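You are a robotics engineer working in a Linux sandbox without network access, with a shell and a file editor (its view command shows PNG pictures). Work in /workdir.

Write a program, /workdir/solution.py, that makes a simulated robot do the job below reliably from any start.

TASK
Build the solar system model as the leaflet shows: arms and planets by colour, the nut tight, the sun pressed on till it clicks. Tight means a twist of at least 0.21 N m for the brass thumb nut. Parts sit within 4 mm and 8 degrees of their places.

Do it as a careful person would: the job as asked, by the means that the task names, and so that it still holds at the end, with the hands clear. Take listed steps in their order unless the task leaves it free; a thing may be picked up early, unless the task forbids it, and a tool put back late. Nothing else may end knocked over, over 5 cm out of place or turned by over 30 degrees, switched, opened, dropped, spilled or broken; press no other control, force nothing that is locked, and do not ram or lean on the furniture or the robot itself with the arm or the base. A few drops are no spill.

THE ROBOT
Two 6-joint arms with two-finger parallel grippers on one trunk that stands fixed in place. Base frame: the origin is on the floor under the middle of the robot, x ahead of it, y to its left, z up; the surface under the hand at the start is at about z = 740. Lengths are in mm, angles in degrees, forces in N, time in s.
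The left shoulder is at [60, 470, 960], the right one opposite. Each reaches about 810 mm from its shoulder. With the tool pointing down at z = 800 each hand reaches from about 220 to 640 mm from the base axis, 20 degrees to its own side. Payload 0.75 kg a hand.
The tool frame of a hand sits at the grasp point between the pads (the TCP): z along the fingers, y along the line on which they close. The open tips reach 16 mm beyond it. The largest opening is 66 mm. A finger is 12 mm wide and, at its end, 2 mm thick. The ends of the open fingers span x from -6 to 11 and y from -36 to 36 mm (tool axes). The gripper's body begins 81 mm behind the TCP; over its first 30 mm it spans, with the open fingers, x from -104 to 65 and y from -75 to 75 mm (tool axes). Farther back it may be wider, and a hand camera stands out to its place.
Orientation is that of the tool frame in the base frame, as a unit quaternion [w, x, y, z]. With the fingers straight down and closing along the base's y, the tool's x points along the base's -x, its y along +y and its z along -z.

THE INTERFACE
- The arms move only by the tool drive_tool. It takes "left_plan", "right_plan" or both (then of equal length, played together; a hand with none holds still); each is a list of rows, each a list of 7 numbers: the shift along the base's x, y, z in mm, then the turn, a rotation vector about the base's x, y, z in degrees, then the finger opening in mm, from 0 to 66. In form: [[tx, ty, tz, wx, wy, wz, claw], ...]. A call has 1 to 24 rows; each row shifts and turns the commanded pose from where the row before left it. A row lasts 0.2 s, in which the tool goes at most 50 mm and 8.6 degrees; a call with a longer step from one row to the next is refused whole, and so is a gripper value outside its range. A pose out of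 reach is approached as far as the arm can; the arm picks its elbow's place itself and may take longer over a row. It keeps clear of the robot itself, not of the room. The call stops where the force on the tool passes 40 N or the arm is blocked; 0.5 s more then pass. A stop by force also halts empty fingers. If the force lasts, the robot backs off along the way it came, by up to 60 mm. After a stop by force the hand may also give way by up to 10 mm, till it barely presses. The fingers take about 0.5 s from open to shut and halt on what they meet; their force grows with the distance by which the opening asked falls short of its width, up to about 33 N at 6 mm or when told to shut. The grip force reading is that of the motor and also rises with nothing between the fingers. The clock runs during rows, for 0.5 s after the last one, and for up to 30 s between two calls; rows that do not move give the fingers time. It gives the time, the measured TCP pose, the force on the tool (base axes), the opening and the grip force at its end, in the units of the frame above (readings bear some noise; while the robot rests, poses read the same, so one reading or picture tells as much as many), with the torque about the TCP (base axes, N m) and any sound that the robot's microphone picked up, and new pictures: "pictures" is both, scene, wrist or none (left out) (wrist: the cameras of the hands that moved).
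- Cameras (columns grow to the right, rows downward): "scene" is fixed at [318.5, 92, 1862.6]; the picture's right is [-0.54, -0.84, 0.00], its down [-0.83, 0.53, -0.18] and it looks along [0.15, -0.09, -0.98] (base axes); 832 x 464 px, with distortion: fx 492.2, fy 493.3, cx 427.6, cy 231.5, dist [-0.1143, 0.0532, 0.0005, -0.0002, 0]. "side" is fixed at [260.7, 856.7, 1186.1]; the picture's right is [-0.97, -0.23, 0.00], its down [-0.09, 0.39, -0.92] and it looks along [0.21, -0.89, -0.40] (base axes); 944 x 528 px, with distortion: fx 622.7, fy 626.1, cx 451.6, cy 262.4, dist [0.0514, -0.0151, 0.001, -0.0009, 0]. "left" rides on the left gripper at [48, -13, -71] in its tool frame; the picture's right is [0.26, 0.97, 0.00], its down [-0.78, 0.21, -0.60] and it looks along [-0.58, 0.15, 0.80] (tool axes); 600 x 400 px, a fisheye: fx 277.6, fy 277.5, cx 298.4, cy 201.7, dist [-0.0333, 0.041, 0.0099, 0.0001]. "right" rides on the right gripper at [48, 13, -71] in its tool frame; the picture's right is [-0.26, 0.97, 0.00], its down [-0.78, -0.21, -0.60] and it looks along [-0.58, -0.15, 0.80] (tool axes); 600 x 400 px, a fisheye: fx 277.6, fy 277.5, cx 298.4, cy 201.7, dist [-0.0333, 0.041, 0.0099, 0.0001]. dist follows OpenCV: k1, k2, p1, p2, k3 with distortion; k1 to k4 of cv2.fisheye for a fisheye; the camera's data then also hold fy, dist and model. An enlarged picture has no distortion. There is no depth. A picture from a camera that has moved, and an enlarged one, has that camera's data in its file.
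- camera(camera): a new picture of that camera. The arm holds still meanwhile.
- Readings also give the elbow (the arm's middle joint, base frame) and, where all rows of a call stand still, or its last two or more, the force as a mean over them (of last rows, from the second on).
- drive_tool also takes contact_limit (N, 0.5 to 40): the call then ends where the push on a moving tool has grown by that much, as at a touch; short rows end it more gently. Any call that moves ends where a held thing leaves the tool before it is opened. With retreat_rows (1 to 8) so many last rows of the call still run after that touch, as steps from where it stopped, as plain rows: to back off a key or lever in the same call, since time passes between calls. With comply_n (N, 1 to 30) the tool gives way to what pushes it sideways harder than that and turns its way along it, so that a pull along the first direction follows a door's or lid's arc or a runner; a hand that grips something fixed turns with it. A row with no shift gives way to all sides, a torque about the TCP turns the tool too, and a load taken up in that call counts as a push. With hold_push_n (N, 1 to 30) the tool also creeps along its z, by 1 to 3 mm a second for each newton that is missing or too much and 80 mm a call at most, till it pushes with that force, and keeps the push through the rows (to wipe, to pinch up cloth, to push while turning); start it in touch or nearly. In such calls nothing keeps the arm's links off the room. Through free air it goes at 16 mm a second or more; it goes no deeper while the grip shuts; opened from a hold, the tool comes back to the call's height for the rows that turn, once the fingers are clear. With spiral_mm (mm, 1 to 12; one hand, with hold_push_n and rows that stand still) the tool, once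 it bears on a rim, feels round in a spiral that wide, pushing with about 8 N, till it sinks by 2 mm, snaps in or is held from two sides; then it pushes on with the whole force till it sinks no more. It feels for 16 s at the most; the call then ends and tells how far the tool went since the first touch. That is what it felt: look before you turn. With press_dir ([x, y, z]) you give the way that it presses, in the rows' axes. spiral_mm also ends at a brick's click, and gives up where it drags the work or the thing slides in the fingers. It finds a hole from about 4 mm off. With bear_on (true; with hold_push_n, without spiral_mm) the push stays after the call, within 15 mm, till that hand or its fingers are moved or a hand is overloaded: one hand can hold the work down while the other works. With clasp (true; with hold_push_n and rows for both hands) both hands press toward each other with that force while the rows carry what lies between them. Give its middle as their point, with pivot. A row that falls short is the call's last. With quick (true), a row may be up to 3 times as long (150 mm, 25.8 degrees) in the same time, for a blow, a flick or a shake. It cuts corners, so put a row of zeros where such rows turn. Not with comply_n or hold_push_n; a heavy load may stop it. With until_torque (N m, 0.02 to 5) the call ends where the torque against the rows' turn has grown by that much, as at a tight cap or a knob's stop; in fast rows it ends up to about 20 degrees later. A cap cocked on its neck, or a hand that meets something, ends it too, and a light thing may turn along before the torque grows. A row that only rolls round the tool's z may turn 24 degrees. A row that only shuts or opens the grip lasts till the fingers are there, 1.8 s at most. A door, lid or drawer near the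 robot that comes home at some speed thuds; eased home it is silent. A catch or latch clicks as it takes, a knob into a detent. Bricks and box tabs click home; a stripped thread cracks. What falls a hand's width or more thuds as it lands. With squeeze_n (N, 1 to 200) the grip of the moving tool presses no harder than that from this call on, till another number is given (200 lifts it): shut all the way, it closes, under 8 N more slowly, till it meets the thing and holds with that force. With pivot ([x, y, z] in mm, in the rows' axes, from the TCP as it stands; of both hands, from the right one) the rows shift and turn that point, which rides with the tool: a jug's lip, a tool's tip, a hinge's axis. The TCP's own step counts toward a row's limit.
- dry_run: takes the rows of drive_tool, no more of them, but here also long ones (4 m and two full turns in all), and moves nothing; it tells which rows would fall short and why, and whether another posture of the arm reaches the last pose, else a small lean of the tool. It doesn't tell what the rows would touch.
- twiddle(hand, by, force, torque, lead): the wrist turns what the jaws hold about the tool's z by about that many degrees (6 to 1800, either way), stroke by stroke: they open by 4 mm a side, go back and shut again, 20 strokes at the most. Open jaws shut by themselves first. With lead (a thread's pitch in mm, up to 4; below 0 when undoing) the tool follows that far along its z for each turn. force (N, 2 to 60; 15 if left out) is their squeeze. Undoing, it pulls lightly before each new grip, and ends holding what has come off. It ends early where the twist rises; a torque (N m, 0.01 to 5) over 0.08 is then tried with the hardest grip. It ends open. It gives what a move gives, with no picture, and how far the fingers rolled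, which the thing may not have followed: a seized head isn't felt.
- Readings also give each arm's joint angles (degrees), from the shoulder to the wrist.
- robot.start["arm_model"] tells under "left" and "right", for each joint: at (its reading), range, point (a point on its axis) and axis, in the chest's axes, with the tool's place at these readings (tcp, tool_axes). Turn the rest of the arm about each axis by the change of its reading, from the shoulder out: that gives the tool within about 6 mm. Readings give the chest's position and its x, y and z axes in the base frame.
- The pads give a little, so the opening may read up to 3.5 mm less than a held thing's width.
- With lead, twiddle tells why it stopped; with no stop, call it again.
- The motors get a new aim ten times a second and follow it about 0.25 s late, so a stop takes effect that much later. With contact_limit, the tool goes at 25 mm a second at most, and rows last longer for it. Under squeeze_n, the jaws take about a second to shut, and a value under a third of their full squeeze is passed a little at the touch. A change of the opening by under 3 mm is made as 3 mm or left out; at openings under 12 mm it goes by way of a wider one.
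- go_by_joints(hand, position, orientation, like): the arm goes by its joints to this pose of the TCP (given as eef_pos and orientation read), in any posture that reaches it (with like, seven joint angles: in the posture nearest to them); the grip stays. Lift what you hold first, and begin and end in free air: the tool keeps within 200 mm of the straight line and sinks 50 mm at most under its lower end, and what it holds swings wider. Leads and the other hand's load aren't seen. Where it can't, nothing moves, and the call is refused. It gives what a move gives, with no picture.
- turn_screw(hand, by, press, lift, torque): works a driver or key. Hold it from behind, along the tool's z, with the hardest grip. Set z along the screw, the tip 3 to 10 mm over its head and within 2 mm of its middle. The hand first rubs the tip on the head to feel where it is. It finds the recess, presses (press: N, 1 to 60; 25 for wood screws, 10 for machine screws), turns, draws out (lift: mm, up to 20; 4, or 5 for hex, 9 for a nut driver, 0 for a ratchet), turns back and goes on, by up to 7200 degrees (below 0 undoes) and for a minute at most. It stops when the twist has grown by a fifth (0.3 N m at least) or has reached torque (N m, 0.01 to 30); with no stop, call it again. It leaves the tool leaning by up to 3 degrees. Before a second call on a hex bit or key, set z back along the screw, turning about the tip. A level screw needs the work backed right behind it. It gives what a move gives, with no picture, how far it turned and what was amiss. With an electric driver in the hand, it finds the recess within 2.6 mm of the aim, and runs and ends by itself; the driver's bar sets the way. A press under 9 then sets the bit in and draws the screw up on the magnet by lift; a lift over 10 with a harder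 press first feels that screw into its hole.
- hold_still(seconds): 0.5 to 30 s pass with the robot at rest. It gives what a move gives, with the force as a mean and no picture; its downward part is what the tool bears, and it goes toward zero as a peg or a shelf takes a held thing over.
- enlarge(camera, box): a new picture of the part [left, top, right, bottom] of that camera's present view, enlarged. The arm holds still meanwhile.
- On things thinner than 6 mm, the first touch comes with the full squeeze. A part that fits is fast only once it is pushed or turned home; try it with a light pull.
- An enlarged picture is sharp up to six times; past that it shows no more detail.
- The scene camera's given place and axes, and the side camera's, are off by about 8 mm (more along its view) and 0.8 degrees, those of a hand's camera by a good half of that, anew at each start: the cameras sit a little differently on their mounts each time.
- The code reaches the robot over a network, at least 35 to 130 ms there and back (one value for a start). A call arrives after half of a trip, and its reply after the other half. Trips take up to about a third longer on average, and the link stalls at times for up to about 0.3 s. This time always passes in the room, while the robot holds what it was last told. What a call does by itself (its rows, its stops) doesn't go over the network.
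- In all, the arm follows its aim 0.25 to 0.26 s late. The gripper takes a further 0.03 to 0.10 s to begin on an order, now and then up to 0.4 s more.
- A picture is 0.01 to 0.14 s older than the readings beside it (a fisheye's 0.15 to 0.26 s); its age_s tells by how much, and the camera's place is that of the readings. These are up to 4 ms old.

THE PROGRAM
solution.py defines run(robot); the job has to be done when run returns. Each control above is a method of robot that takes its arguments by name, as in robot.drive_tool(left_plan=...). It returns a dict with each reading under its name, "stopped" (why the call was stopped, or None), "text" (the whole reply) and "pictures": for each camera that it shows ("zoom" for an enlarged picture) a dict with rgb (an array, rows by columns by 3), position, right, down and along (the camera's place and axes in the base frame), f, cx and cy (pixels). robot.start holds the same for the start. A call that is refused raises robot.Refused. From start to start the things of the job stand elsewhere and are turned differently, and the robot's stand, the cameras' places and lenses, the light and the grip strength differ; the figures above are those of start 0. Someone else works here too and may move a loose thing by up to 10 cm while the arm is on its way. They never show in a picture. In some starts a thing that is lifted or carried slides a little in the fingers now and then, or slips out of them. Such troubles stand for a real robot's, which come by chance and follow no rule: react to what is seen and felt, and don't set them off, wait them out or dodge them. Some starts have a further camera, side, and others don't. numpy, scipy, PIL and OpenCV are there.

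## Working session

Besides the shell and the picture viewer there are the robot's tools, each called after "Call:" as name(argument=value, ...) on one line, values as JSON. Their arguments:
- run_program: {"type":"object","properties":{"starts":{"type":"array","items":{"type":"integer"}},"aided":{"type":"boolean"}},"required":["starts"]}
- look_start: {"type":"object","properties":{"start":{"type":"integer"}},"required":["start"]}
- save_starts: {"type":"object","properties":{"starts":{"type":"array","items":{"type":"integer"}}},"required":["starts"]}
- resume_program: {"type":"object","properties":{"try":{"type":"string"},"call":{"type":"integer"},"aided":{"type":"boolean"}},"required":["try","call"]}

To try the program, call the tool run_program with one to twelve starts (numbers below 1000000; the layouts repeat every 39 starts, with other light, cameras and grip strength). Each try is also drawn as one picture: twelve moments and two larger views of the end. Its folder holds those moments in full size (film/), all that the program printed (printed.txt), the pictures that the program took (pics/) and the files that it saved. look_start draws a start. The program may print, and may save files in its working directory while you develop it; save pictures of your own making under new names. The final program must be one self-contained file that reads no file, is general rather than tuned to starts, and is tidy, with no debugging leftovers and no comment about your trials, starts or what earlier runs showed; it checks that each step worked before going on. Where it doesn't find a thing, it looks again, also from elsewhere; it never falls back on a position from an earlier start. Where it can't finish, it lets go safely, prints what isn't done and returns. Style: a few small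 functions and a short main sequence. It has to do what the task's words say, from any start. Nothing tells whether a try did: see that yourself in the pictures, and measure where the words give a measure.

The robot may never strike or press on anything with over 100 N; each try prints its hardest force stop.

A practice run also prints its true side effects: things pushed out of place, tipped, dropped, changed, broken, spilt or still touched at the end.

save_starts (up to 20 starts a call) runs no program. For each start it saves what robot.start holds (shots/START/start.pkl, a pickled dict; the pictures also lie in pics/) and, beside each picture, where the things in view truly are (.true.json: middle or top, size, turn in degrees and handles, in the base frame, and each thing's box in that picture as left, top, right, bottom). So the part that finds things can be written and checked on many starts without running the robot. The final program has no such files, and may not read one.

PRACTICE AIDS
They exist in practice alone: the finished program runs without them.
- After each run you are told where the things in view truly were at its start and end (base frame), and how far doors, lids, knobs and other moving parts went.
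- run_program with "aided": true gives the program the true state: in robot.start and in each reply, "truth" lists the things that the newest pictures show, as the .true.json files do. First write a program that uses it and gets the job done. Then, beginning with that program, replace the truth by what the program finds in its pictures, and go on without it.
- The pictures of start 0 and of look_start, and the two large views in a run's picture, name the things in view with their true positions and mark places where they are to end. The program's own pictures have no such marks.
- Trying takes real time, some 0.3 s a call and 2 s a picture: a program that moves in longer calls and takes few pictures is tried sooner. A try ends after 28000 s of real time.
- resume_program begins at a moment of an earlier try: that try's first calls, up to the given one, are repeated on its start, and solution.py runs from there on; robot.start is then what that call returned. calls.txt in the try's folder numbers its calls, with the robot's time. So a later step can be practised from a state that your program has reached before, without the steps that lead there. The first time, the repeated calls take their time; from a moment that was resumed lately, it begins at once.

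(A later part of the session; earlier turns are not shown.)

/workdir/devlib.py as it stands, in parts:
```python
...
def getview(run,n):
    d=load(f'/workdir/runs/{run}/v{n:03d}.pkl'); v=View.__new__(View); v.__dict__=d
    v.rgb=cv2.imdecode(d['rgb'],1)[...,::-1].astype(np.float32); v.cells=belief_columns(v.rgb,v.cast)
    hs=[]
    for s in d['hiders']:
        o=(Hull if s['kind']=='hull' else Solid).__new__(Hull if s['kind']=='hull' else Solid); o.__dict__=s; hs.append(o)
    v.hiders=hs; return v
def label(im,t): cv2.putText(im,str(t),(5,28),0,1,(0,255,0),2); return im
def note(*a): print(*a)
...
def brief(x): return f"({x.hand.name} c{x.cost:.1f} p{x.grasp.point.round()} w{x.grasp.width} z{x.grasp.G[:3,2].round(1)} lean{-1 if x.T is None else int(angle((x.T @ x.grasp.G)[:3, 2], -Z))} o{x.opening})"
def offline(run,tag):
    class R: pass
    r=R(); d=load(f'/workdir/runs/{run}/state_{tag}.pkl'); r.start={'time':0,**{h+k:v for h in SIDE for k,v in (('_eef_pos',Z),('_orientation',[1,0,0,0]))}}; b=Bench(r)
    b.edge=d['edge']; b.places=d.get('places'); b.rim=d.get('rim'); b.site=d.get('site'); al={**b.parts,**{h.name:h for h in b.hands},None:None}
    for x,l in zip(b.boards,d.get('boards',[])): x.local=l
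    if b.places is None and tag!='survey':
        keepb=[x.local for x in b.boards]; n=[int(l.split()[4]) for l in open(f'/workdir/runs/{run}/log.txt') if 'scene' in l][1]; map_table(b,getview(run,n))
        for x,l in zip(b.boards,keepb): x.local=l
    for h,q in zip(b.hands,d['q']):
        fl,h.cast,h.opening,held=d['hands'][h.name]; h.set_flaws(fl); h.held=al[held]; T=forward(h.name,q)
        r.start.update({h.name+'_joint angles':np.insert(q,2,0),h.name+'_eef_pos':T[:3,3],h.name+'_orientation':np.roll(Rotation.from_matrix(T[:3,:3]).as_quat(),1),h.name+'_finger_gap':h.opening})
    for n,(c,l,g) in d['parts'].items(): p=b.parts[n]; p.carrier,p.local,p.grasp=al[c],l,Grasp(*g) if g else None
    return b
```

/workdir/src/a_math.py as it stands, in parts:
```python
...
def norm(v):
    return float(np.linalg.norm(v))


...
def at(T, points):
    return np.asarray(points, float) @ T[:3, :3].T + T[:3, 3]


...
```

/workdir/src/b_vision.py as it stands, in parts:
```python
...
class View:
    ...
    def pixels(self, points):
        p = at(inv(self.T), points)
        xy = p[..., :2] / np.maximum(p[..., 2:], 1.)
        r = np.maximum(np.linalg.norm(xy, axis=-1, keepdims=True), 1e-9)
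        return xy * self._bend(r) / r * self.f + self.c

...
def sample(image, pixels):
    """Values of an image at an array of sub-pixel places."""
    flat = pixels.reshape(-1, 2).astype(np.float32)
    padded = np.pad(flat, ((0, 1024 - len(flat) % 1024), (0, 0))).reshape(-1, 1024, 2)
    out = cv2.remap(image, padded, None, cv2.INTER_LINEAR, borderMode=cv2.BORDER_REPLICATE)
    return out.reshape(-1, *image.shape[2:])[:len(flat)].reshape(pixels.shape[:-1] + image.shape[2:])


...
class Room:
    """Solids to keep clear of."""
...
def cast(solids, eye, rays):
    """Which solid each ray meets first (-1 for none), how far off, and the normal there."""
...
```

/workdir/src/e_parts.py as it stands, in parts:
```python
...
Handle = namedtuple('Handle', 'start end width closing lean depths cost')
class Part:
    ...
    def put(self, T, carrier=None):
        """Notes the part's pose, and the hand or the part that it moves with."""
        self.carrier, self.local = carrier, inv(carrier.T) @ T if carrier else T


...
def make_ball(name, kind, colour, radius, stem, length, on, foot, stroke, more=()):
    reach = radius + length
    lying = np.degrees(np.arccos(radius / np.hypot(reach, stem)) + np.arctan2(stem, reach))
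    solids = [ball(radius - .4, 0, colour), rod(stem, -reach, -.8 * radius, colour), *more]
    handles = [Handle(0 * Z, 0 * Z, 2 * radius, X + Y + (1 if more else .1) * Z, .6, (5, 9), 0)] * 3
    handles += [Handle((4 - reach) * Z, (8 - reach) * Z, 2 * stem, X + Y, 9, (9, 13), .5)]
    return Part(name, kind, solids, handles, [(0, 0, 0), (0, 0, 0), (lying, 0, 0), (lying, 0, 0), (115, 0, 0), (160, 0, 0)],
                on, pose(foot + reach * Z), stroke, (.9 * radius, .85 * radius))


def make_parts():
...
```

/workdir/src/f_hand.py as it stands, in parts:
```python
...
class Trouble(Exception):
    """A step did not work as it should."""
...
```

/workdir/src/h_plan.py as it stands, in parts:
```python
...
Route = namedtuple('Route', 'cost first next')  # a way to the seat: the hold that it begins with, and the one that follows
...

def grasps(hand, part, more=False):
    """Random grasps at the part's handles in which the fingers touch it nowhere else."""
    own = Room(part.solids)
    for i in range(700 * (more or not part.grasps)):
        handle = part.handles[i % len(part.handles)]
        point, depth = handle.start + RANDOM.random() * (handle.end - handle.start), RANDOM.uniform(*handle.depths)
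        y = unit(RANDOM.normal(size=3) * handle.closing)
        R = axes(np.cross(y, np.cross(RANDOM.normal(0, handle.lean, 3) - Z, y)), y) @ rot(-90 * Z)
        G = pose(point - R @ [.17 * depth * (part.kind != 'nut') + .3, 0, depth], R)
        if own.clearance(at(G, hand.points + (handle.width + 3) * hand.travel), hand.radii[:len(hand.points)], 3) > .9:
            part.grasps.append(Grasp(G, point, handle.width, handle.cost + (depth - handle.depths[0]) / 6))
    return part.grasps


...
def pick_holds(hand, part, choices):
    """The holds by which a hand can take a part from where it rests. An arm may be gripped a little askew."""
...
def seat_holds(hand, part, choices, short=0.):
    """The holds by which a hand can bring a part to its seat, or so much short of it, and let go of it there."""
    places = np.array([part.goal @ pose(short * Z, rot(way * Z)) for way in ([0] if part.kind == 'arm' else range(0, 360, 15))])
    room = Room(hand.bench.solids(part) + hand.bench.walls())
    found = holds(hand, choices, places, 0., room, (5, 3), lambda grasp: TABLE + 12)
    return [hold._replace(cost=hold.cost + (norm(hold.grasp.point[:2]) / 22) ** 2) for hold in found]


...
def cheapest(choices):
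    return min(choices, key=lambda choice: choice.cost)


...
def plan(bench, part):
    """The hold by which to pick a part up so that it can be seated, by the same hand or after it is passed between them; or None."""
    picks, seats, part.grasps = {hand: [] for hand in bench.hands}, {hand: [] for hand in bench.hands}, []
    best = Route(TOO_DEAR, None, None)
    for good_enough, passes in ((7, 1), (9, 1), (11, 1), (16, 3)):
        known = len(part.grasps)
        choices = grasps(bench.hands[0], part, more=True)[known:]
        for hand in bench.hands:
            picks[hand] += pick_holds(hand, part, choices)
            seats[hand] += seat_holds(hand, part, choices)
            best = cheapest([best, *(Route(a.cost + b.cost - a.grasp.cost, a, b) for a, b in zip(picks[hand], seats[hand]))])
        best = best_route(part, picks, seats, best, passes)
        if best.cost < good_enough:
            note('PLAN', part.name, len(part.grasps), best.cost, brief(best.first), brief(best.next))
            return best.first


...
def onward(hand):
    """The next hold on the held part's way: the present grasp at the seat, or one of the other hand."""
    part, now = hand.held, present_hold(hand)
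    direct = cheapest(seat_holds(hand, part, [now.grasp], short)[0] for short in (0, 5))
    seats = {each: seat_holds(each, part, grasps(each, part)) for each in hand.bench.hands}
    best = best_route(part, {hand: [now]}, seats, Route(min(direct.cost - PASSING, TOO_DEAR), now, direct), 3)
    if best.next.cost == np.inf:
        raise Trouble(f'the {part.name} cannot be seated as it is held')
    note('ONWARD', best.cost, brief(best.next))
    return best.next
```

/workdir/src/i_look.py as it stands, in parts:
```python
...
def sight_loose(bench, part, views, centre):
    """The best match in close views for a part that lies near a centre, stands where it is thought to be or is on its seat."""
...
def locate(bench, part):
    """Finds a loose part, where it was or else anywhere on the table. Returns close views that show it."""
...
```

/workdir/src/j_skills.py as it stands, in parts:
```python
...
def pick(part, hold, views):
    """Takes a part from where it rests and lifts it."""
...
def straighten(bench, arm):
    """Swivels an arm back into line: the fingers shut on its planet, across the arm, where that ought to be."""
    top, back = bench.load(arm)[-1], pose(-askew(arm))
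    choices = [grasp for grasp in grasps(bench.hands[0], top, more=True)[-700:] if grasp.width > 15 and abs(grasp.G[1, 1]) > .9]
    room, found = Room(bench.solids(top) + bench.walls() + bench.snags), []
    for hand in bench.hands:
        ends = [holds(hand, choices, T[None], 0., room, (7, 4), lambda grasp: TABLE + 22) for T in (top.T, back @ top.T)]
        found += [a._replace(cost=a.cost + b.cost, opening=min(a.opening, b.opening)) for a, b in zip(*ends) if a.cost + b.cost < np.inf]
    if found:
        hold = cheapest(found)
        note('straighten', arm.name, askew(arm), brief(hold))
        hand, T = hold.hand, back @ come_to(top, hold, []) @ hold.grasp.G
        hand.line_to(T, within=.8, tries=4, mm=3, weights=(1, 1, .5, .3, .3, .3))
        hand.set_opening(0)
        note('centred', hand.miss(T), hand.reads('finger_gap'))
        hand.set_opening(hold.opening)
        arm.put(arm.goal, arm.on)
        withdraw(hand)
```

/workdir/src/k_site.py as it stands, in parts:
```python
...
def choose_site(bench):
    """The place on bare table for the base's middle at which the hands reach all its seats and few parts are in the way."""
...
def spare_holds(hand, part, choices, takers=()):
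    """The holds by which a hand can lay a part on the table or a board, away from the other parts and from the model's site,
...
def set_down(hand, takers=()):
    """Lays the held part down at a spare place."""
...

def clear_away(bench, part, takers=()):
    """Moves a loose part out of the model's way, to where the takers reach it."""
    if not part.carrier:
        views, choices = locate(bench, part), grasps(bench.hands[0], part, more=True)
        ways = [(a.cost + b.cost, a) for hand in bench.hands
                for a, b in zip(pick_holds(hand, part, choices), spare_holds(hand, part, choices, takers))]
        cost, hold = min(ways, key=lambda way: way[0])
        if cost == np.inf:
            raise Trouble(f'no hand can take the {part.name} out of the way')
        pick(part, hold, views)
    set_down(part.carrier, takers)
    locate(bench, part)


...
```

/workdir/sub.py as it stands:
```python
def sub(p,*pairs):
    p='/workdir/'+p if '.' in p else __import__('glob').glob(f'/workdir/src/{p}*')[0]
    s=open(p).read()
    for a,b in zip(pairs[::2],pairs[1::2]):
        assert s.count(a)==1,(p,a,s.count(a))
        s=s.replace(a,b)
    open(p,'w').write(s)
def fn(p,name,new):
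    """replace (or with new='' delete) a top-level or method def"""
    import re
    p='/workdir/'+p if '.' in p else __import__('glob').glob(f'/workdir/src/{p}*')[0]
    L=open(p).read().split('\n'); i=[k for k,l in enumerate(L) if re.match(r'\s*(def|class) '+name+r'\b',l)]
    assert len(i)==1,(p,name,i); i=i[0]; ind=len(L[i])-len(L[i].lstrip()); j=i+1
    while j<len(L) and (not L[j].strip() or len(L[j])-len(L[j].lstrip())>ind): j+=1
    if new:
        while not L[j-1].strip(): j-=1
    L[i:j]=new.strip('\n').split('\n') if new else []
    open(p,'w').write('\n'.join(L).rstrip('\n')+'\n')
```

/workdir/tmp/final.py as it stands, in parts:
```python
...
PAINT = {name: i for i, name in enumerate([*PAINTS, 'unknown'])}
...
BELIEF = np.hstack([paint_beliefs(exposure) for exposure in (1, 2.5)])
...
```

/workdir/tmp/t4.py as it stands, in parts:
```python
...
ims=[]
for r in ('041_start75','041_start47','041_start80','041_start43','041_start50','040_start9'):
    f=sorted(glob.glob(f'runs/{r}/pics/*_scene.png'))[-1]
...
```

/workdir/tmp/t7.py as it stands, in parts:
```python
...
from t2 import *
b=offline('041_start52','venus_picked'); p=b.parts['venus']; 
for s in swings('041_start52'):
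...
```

```bash
cd /workdir && cat > tmp/e1.py <<'EOF'
from sub import *
sub('h_','''def grasps(hand, part, more=False):
    """Random grasps at the part's handles in which the fingers touch it nowhere else."""
    own = Room(part.solids)
    for i in range(700 * (more or not part.grasps)):''','''def grasps(hand, part):
    """New random grasps at the part's handles in which the fingers touch it nowhere else. They are added to those known."""
    own, known = Room(part.solids), len(part.grasps)
    for i in range(700):''',
"    return part.grasps\n","    return part.grasps[known:]\n",
'''        known = len(part.grasps)
        choices = grasps(bench.hands[0], part, more=True)[known:]
''','''        choices = grasps(bench.hands[0], part)
''',
"seat_holds(each, part, grasps(each, part))","seat_holds(each, part, part.grasps)")
sub('j_',"grasps(bench.hands[0], top, more=True)[-700:]","grasps(bench.hands[0], top)")
fn('k_','clear_away','''def spare_plan(bench, part, takers):
    """The hold by which to pick a part up so that the same hand can lay it down at a spare place."""
    routes, part.grasps = [], []
    for good_enough in (9, 12, 20, 40, 40, np.inf):
        choices = grasps(bench.hands[0], part)
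        routes += [Route(a.cost + b.cost, a, b) for hand in bench.hands
                   for a, b in zip(pick_holds(hand, part, choices), spare_holds(hand, part, choices, takers))]
        if cheapest(routes).cost < good_enough:
            note('SPARE', part.name, len(part.grasps), cheapest(routes).cost, brief(cheapest(routes).first))
            return cheapest(routes).first
    raise Trouble(f'no hand can take the {part.name} out of the way')


def clear_away(bench, part, takers=()):
    """Moves a loose part out of the model's way, to where the takers reach it."""
    if not part.carrier:
        views = locate(bench, part)
        pick(part, spare_plan(bench, part, takers), views)
    set_down(part.carrier, takers)
    locate(bench, part)
''')
sub('e_',"handles = [Handle(0 * Z, 0 * Z, 2 * radius, X + Y + (1 if more else .1) * Z, .6, (5, 9), 0)] * 3",
"handles = [Handle(0 * Z, 0 * Z, 2 * radius, X + Y + (1 if more else .1) * Z, lean, (5, 9), 0) for lean in (.4, .6, 2)]")
EOF
PYTHONPATH=. python3 tmp/e1.py; cat > tmp/t5.py <<'EOF'
from devlib import *
import devlib
for run,nm in (('041_start50','neptune'),('040_start36','sun'),('041_start75','sun'),('041_start43','saturn')):
    b=offline(run,'located'); p=b.parts[nm]; b.site=choose_site(b); t=time.time()
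    spare_plan(b,p,()); print(time.time()-t)
# contests
for run,tag,nm,ns in (('041_start80','located','venus arm',(134,135)),('041_start80','located','mercury arm',(95,96)),('041_start52','venus_picked','venus',(281,282))):
    b=offline(run,tag); vs=[getview(run,n) for n in ns]; p=b.parts[nm]
    for n,T in vs[-1].parts.items():
        if n in('base',nm): b.parts[n].put(T)
    t=time.time(); m=sight_loose(b,p,vs,p.centre); print(run,nm,round(m.score,2),at(m.T,p.middle),at(p.goal,p.middle),time.time()-t)
run='041_start44'; L=open(f'runs/{run}/log.txt').read().split('\n'); i=[k for k,l in enumerate(L) if 'locate mercury 4 0.22' in l][0]
ns=[int(l.split()[4]) for l in L[:i] if ' pic ' in l][-3:]; b=offline(run,'located'); p=b.parts['mercury']
m=sight_loose(b,p,[getview(run,n) for n in ns],p.centre); print(m.score,at(m.T,p.middle))
EOF
./py tmp/t5.py | sed 's/np.float64//g;s/np.int64//g'; grep -h "mercury [0-9]\|out mercury\|TROUBLE" runs/041_start44/log.txt | head -30 | cut -c1-110
```

```text
site [467.29 -49.04 740.  ] 96.87508479355225 23.27568514391793 [366. -70. 740.] 5.541736730836177
SPARE neptune 611 7.787295681794273 (right c1.8 p[0. 0. 0.] w31.0 z[-1.   0.  -0.1] lean17 o49.0)
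6.575944185256958
site [416.68  74.97 740.  ] 95.76091102274509 99.40344909427662 [351. -50. 740.] 7.612629409210136
SPARE sun 561 7.176281411046089 (right c1.1 p[0. 0. 0.] w56.8 z[ 0.9 -0.5 -0.1] lean27 o66.0)
5.54915714263916
site [434.57  60.66 740.  ] 95.67630919018625 95.23468240617585 [368. -60. 740.] 8.218034850555586
SPARE sun 561 5.720002606821594 (right c1.5 p[0. 0. 0.] w56.8 z[-1.   0.2 -0.1] lean20 o66.0)
5.335383653640747
site [572.1  -32.66 740.  ] 13.630418432088426 211.1519830278667 [379. -90. 740.] 6.631848821110614
SPARE saturn 149 8.13748294165541 (right c1.4 p[0. 0. 0.] w38 z[-0.5  0.3 -0.8] lean37 o56)
1.5825190544128418
contest venus arm 0.24410581898523642 mercury arm 0.48191362420075684
contest venus arm 0.20053076276112314 mercury arm 0.48191362420075684
041_start80 venus arm 0.08 [525.16 332.01 761.84] [ 403.33 -143.65  784.9 ] 1.0208168029785156
contest mercury arm 0.4907462547082339 venus arm 0.19227690011534113
041_start80 mercury arm 0.43 [522.87 338.4  754.58] [ 425.1  -120.92  784.9 ] 0.9975018501281738
stem venus 1.7404676781775632 0.064968641754926 132.36472198761814
041_start52 venus 0.1 [463.4    0.8  818.58] [462.29   0.18 817.4 ] 1.5546865463256836
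contest mercury 0.09980242846344611 base 0.5693106945259805
contest mercury 0.14111694932014604 base 0.5693106945259805
contest mercury 0.09482180386692866 base 0.5693106945259805
0.0 [480.81  37.36 757.55]
[304 c84 t197] picked out mercury arm 0.40 0.40 [466.1 462.4 769.7] 102
[304 c84 t197] picked out mercury 0.10 0.10 [250.4 447.  767.2] 102
[723 c205 t495] stem mercury 1.36 0.51 62.85
[723 c205 t495] locate mercury 2 0.02 [240.  490.2 762.5] 86 44.59
[740 c214 t504] picked out mercury 0.06 0.06 [266.3 477.4 777.1] 77
[752 c218 t513] stem mercury 0.63 0.63 75.57
[752 c218 t513] locate mercury 2 0.01 [265.6 478.1 779.8] 29 2.89
[766 c226 t519] picked out mercury 0.05 0.25 [478.5  42.7 773.6] 14
[782 c230 t530] stem mercury 1.44 0.17 91.38
[782 c230 t530] locate mercury 2 0.18 [476.1  -7.2 755.8] 52 53.07
[793 c233 t538] stem mercury 1.60 0.06 75.75
[793 c233 t538] locate mercury 3 0.20 [479.7  38.5 757.3] 46 45.94
[805 c235 t545] stem mercury 2.32 0.55 65.51
[805 c235 t545] locate mercury 4 0.22 [480.8  37.4 757.5] 49 1.64
[880 c254 t597] stem mercury 2.44 1.80 83.63
[880 c254 t597] locate mercury 2 0.12 [481.1  39.2 755.9] 56 2.49
[893 c256 t604] stem mercury 1.98 1.27 87.89
[893 c256 t604] locate mercury 3 0.12 [480.4  39.4 756.7] 55 2.24
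[908 c259 t615] stem mercury 3.29 1.94 75.07
[908 c259 t615] locate mercury 4 0.13 [480.1  38.4 756.2] 50 1.89
[926 c267 t622] picked out mercury 0.12 0.12 [272.9 478.4 796. ] 40
[940 c272 t633] locate mercury 2 0.00 [271.5 476.5 797.2] 142 2.69
[957 c280 t640] picked out mercury 0.07 0.07 [274.7 484.8 768.7] 65
[968 c284 t649] stem mercury 0.23 0.23 114.93
[968 c284 t649] locate mercury 2 0.00 [273.7 486.1 766.5] 51 2.73
[1014 c301 t683] picked out mercury 0.28 0.28 [ 507.1 -264.6  748.2] 149
[1030 c305 t696] stem mercury 3.67 3.22 31.77
[1030 c305 t696] locate mercury 2 0.20 [ 492.9 -279.4  775. ] 0 33.67
[1038 c307 t701] stem mercury 4.06 4.06 0.31
[1038 c307 t701] locate mercury 3 0.22 [ 493.1 -279.1  775.1] 0 0.36
```

```bash
cd /workdir && cat > tmp/t8.py <<'EOF'
from devlib import *
def tile(run,n,nm,crop=None):
    v=getview(run,n); p=make_parts()[nm]
    im=np.clip(v.rgb[...,::-1],0,255).astype(np.uint8); b=(255*np.dstack([BELIEF[PAINT[x],v.cells] for x in ('table','wood',p.colour)])).astype(np.uint8)
    c=crop if crop is not None else at(v.parts[nm],p.middle)
    u=v.pixels(c); r=int(45*v.f[0]/norm(c-v.T[:3,3])); o=[]
    for x in (im,b):
        x=cv2.copyMakeBorder(x,r,r,r,r,0); x=x[max(int(u[1]),0):int(u[1])+2*r,max(int(u[0]),0):int(u[0])+2*r]; o.append(cv2.resize(x,(190,190)))
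    print(run,n,v.cast.round(2),sample(v.rgb,u).round())
    return label(np.vstack(o),n)
L=open('runs/041_start44/log.txt').read().split('\n'); i=[k for k,l in enumerate(L) if 'locate mercury 3 0.22' in l][0]
ns=[int(l.split()[4]) for l in L[:i] if ' pic ' in l][-3:]; sc=[int(l.split()[4]) for l in L if 'scene' in l][1]
c=np.array([463.4,0.8,818.6]); m=np.array([493.1,-279.1,775.1])
ims=[tile('041_start52',n,'venus') for n in (272,273,274,275,276,277)]+[tile('041_start52',n,'venus',c) for n in (281,282)]
ims+=[tile('041_start44',n,'mercury',m) for n in [sc]+ns]
for r in ('041_start43','041_start45','041_start50','041_start85'):
    sc=[int(l.split()[4]) for l in open(f'runs/{r}/log.txt') if 'scene' in l][1]
    ims.append(tile(r,sc,'mercury',offline(r,'located').parts['mercury'].centre))
cv2.imwrite('tmp/m.png',np.vstack([np.hstack(ims[:8]),np.hstack(ims[8:])]))
EOF
./py tmp/t8.py; grep -h "picked out \(venus\|mercury\) [0-9]" runs/04[01]_*/log.txt | awk '{print $6,$7}' | sort | tr '\n' ' ' | sed 's/mercury //g;s/venus/V/g'; echo; for n in venus mercury; do for r in runs/04[01]_*; do grep -h "locate $n [0-9]" $r/log.txt | tail -1| awk '{printf "%s ",$7}'; done; echo; done
```

```text
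041_start52 272 [ 0.02 -0.04] [180. 172. 159.]
041_start52 273 [0.01 0.04] [244. 241. 236.]
041_start52 274 [ 0.02 -0.04] [61. 56. 49.]
041_start52 275 [ 0.02 -0.03] [84. 74. 64.]
041_start52 276 [ 0.02 -0.04] [48. 43. 39.]
041_start52 277 [ 0.02 -0.03] [94. 84. 74.]
041_start52 281 [ 0.02 -0.03] [118. 106.  88.]
041_start52 282 [ 0.02 -0.03] [136. 132. 129.]
041_start44 25 [ 0.01 -0.02] [187. 179. 169.]
041_start44 108 [-0.01  0.01] [70. 69. 64.]
041_start44 109 [-0.   -0.01] [123. 123. 121.]
041_start44 110 [-0.01  0.  ] [140. 141. 136.]
041_start43 25 [-0.07  0.03] [163. 167. 170.]
041_start45 25 [ 0.01 -0.02] [142. 138. 129.]
041_start50 25 [ 0.02 -0.02] [196. 187. 183.]
041_start85 25 [-0.01 -0.02] [138. 136. 131.]
0.00 0.01 0.04 0.04 0.05 0.05 0.05 0.06 0.06 0.06 0.06 0.07 0.07 0.07 0.07 0.07 0.07 0.07 0.07 0.08 0.08 0.09 0.10 0.10 0.10 0.12 0.12 0.12 0.16 0.20 0.20 0.20 0.22 0.23 0.24 0.24 0.25 0.25 0.26 0.26 0.27 0.27 0.28 0.28 0.29 0.29 0.29 0.29 0.30 0.30 0.30 0.35 V 0.03 V 0.11 V 0.13 V 0.14 V 0.28 V 0.30 V 0.36 V 0.37 V 0.40 V 0.42 V 0.42 V 0.42 V 0.42 V 0.42 V 0.43 V 0.43 V 0.44 V 0.45 V 0.45 V 0.45 V 0.46 V 0.46 V 0.47 V 0.47 V 0.47 V 0.50 
0.37 0.31 0.34 0.30 0.30 0.31 0.30 0.33 0.26 0.30 0.27 0.31 0.27 0.27 0.29 0.28 0.33 0.26 0.28 0.27 0.31 
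0.21 0.27 0.19 0.27 0.21 0.27 0.27 0.22 0.22 0.22 0.24 0.25 0.19 0.19 0.24 0.20 0.23 0.24 0.25 0.24 0.23 
```

View /workdir/tmp/m.png

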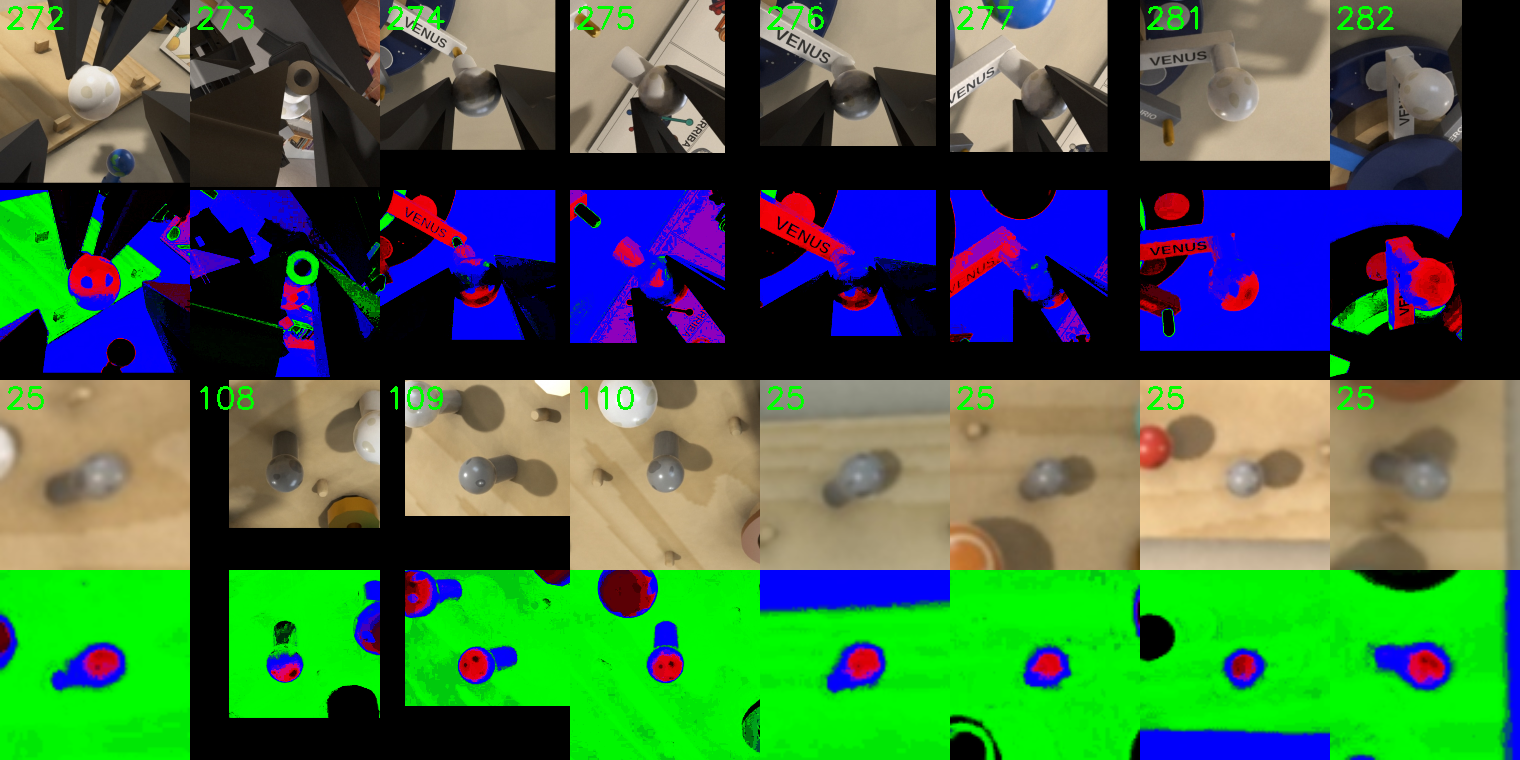

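```bash
cd /workdir && for n in venus mercury mars saturn nut ring; do echo -n "$n: "; grep -h "CHECK $n [0-9]" runs/04[01]_*/log.txt | awk '{print $6}' | sort -n | head -8 | tr '\n' ' '; echo; done; grep -h "seen rise" runs/04[01]_*/log.txt | awk '{print $6,$7}' | sort | tr '\n' ' ' | sed 's/nut //g;s/sun /S/g'; echo; grep -h TROUBLE runs/041_*/log.txt | cut -d' ' -f5- | sed -E 's/(mercury|venus|earth|mars|jupiter|saturn|uranus|neptune)/P/; s/left|right/H/' | sort | uniq -c | sort -rn
```

```text
venus: 0.20 0.20 0.21 0.25 0.25 0.28 0.28 0.28 
mercury: 0.13 0.17 0.18 0.19 0.20 0.20 0.23 0.23 
mars: 0.32 0.34 0.35 0.35 0.36 0.36 0.37 0.37 
saturn: 0.14 0.16 0.17 0.18 0.21 0.24 0.24 0.25 
nut: 0.07 0.11 0.12 0.17 0.22 0.24 0.24 0.25 
ring: 0.22 0.28 0.37 0.43 0.44 0.45 0.51 0.51 
0.13 0.15 0.19 0.21 0.22 0.24 0.25 0.26 0.26 0.28 0.28 0.28 0.32 0.44 0.45 0.46 0.48 0.49 0.51 S0.39 S0.46 S0.48 S0.52 S0.52 S0.53 S0.53 S0.54 S0.54 S0.58 S0.59 S0.60 S0.61 S0.62 S0.62 S0.64 
     24 no hand can bring the P to its place
     18 the H fingers met something
     10 the P arm has shifted in the fingers
     10 the H hand has no free way
      5 the P has shifted in the fingers
      4 the base slipped out of the H hand
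      3 the sun has shifted in the fingers
      3 the nut is not to be seen on the post
      2 the hands find no place to pass the P
      2 the P does not go on to its seat
      2 the P cannot be seated as it is held
      2 the P arm is not where it was
      2 the P arm does not go on to its seat
      1 the base is not where it was
      1 the P is no longer where it was
      1 the P arm is no longer where it was
      1 the H hand missed the ring
      1 the H hand missed the nut
      1 the H hand cannot get out of the way
      1 no hand can take the P out of the way
      1 a place is out of the H hand's reach
```

```bash
cd /workdir && grep -H -B4 "nut is not to be seen" runs/04[01]_*/log.txt | grep "pic\|seen rise\|CHECK" | sed 's/runs.//;s/.log.txt//' | cut -c1-120; grep -H -B3 "base slipped" runs/04[01]_*/log.txt | sed 's/runs.//;s/.log.txt//' | cut -c1-170 | head -24
```

```text
040_start51-[2548 c860 t1790] pic 211 left
040_start51-[2549 c861 t1790] pic 212 right
040_start51-[2551 c861 t1790] CHECK nut 0.07 [-0.   0.   6.2  0.1 -0.6  0. ]
041_start43-[3882 c1093 t2121] pic 224 right
041_start43-[3889 c1095 t2127] pic 225 right
041_start43-[3891 c1095 t2127] seen rise nut 0.19 [-0.1 -0.1 -0.2  0.4 -0.2 -0. ]
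041_start45-[3708 c958 t1993] pic 198 right
041_start45-[3713 c960 t1997] pic 199 right
041_start45-[3714 c960 t1997] seen rise nut 0.15 [ 0.1 -0.1 -0.4  0.  -0.2  0. ]
041_start45-[4062 c1055 t2125] pic 202 right
041_start45-[4066 c1057 t2129] pic 203 right
041_start45-[4067 c1057 t2129] seen rise nut 0.13 [ 0.1  0.1 -0.3  0.4  0.1 -0. ]
040_start39-[724 c228 t578] site [408.4   9.5 740. ] -168.66 19.96 [380. -50. 740.] 4.10
040_start39-[742 c237 t596] gap 7.50 8 [-0.   0.3  0.9 -0.2  0.1  0.1]
040_start39-[748 c239 t601] REPLY drive_tool stopped in row 12 (right hand): the held thing left the tool; the commanded pose is now the measured one stopped in row 12 (r
040_start39:[748 c239 t601] TROUBLE the base slipped out of the right hand
--
040_start40-[824 c263 t651] locate earth arm 2 0.49 [612.6 490.6 743.7] 88 1.05
040_start40-[839 c270 t669] gap 7.60 8 [ 0.7  0.7  0.6 -0.4 -0.7 -0. ]
040_start40-[844 c272 t672] REPLY drive_tool stopped in row 7 (right hand): the held thing left the tool; the commanded pose is now the measured one stopped in row 7 (rig
040_start40:[844 c272 t672] TROUBLE the base slipped out of the right hand
--
040_start46-[811 c248 t634] locate mars 3 0.38 [ 498.7 -571.4  764.7] 0 0.46
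040_start46-[824 c256 t650] gap 7.70 8 [ 0.6  1.   0.8  0.4 -0.3  0.2]
040_start46-[829 c258 t654] REPLY drive_tool stopped in row 7 (right hand): the held thing left the tool; the commanded pose is now the measured one stopped in row 7 (rig
040_start46:[829 c258 t654] TROUBLE the base slipped out of the right hand
--
040_start46-[836 c264 t661] locate base 0.74 [ 31.9   6.6 -11.   -1.1   0.8  10.1]
040_start46-[846 c271 t672] gap 7.70 8 [ 0.7  0.8  0.7  0.9 -0.1  0.4]
040_start46-[853 c273 t676] REPLY drive_tool stopped in row 11 (right hand): the held thing left the tool; the commanded pose is now the measured one stopped in row 11 (r
040_start46:[853 c273 t676] TROUBLE the base slipped out of the right hand
--
040_start59-[1104 c387 t866] locate mars 4 0.23 [ 504.2 -286.7  765.4] 0 0.36
040_start59-[1120 c395 t883] gap 7.60 8 [-1.2 -0.5 -0.6 -0.9  0.7  0.2]
040_start59-[1129 c397 t889] REPLY drive_tool stopped in row 20 (right hand): the held thing left the tool; the commanded pose is now the measured one stopped in row 20 (
040_start59:[1129 c397 t889] TROUBLE the base slipped out of the right hand
```

```bash
cd /workdir && cat > tmp/t8.py <<'EOF'
from devlib import *
def tile(run,n,nm,crop=None):
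    v=getview(run,n); p=make_parts()[nm]
    im=np.clip(v.rgb[...,::-1],0,255).astype(np.uint8); b=(255*np.dstack([BELIEF[PAINT[x],v.cells] for x in ('navy','wood',p.colour)])).astype(np.uint8)
    c=crop if crop is not None else at(v.parts[nm],p.middle)
    u=v.pixels(c); r=int(35*v.f[0]/norm(c-v.T[:3,3])); o=[]
    for x in (im,b):
        x=cv2.copyMakeBorder(x,r,r,r,r,0); x=x[max(int(u[1]),0):int(u[1])+2*r,max(int(u[0]),0):int(u[0])+2*r]; o.append(cv2.resize(x,(190,190)))
    return label(np.vstack(o),n)
ims=[tile(r,n,'nut') for r,ns in (('040_start51',(211,212)),('041_start43',(224,225)),('041_start45',(198,199,202,203))) for n in ns]
cv2.imwrite('tmp/m.png',np.hstack(ims))
EOF
./py tmp/t8.py; grep -H -A1 "base slipped" runs/041_*/log.txt | sed 's/runs.//;s/.log.txt//' | cut -c1-120; grep -h "dragged" runs/041_*/log.txt | cut -c1-80
```

```text
041_start43:[1011 c297 t695] TROUBLE the base slipped out of the right hand
041_start43-[1021 c303 t703] pic 98 right
--
041_start43:[1038 c311 t718] TROUBLE the base slipped out of the right hand
041_start43-[1045 c316 t724] pic 99 right
--
041_start43:[1063 c326 t738] TROUBLE the base slipped out of the right hand
041_start43-[1070 c332 t745] pic 100 right
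--
041_start49:[1152 c320 t774] TROUBLE the base slipped out of the left hand
041_start49-[1161 c325 t782] pic 103 right
[1101 c347 t771] dragged [4.7 3.  0. ] 8.11
[1615 c476 t1094] dragged [25.7 11.8  0. ] 173.28
[931 c258 t648] dragged [ 12.7 -10.4   0. ] 167.12
[1283 c356 t864] dragged [17.4 11.9  0. ] 57.19
[1195 c341 t810] dragged [19.6  4.7  0. ] 1.06
[1279 c381 t880] dragged [13.5 -3.6  0. ] 90.13
[1149 c308 t762] dragged [25.9 15.6  0. ] 0.19
[1036 c294 t680] dragged [11.3 -7.5  0. ] -152.07
[1271 c361 t850] dragged [15.8  9.4  0. ] -173.18
[949 c258 t638] dragged [ 1.3 10.1  0. ] -136.30
```

View /workdir/tmp/m.png

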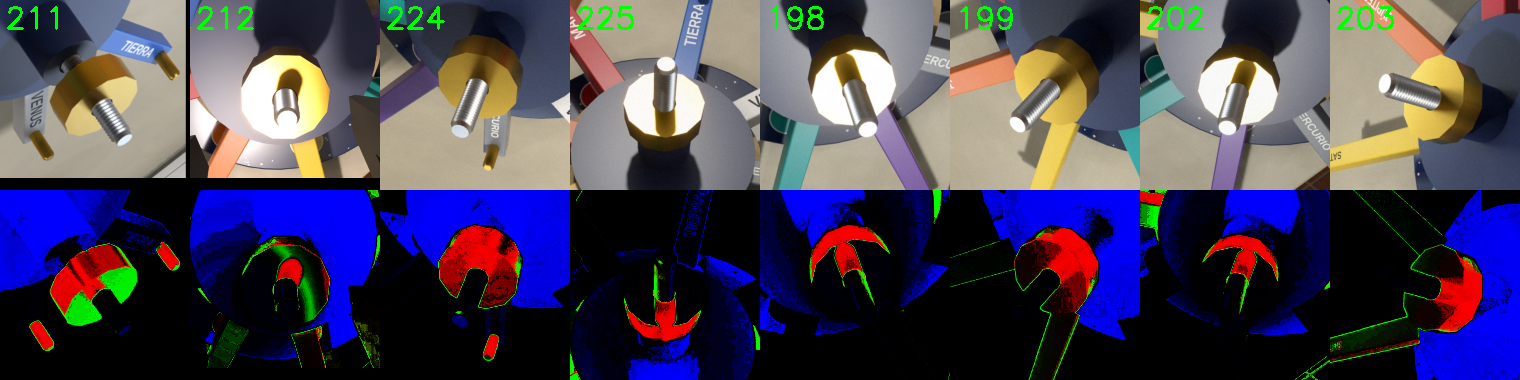

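```bash
cd /workdir && ls && wc -l src/*.py && cat x9.py && cat mk
```

```text
__pycache__
dev.py
dev0.py
dev1.py
dev2.py
devlib.py
lg
lv
mk
mon
mont.py
pics
py
runs
shots
show.py
solution.py
src
src_bak_0100
src_bak_0415
src_bak_2130
st
start0
strip.py
sub.py
t1.py
t10.py
t11.py
t12.py
t13.py
t14.py
t15.py
t16.py
t17.py
t18.py
t19.py
t2.py
t20.py
t21.py
t22.py
t23.py
t24.py
t25.py
t26.py
t27.py
t28.py
t29.py
t3.py
t30.py
t31.py
t32.py
t33.py
t4.py
t5.py
t6.py
t7.py
t8.py
t9.py
tmp
truth.py
x1.py
x10.py
x11.py
x2.py
x3.py
x4.py
x5.py
x6.py
x7.py
x8.py
x9.py
   132 src/a_math.py
    64 src/b_colour.py
   235 src/b_vision.py
    81 src/c_fit.py
   207 src/d_find.py
   143 src/e_parts.py
   253 src/f_hand.py
    71 src/g_bench.py
   259 src/h_plan.py
   264 src/i_look.py
   367 src/j_skills.py
   132 src/k_site.py
   130 src/l_nut.py
   144 src/m_main.py
  2482 total
LIMIT[0]=22; CAP[0]=8200
#!/bin/bash
cd /workdir; cat src/[a-y]_*.py dev.py $1 > solution.py; python3 -m py_compile solution.py
```

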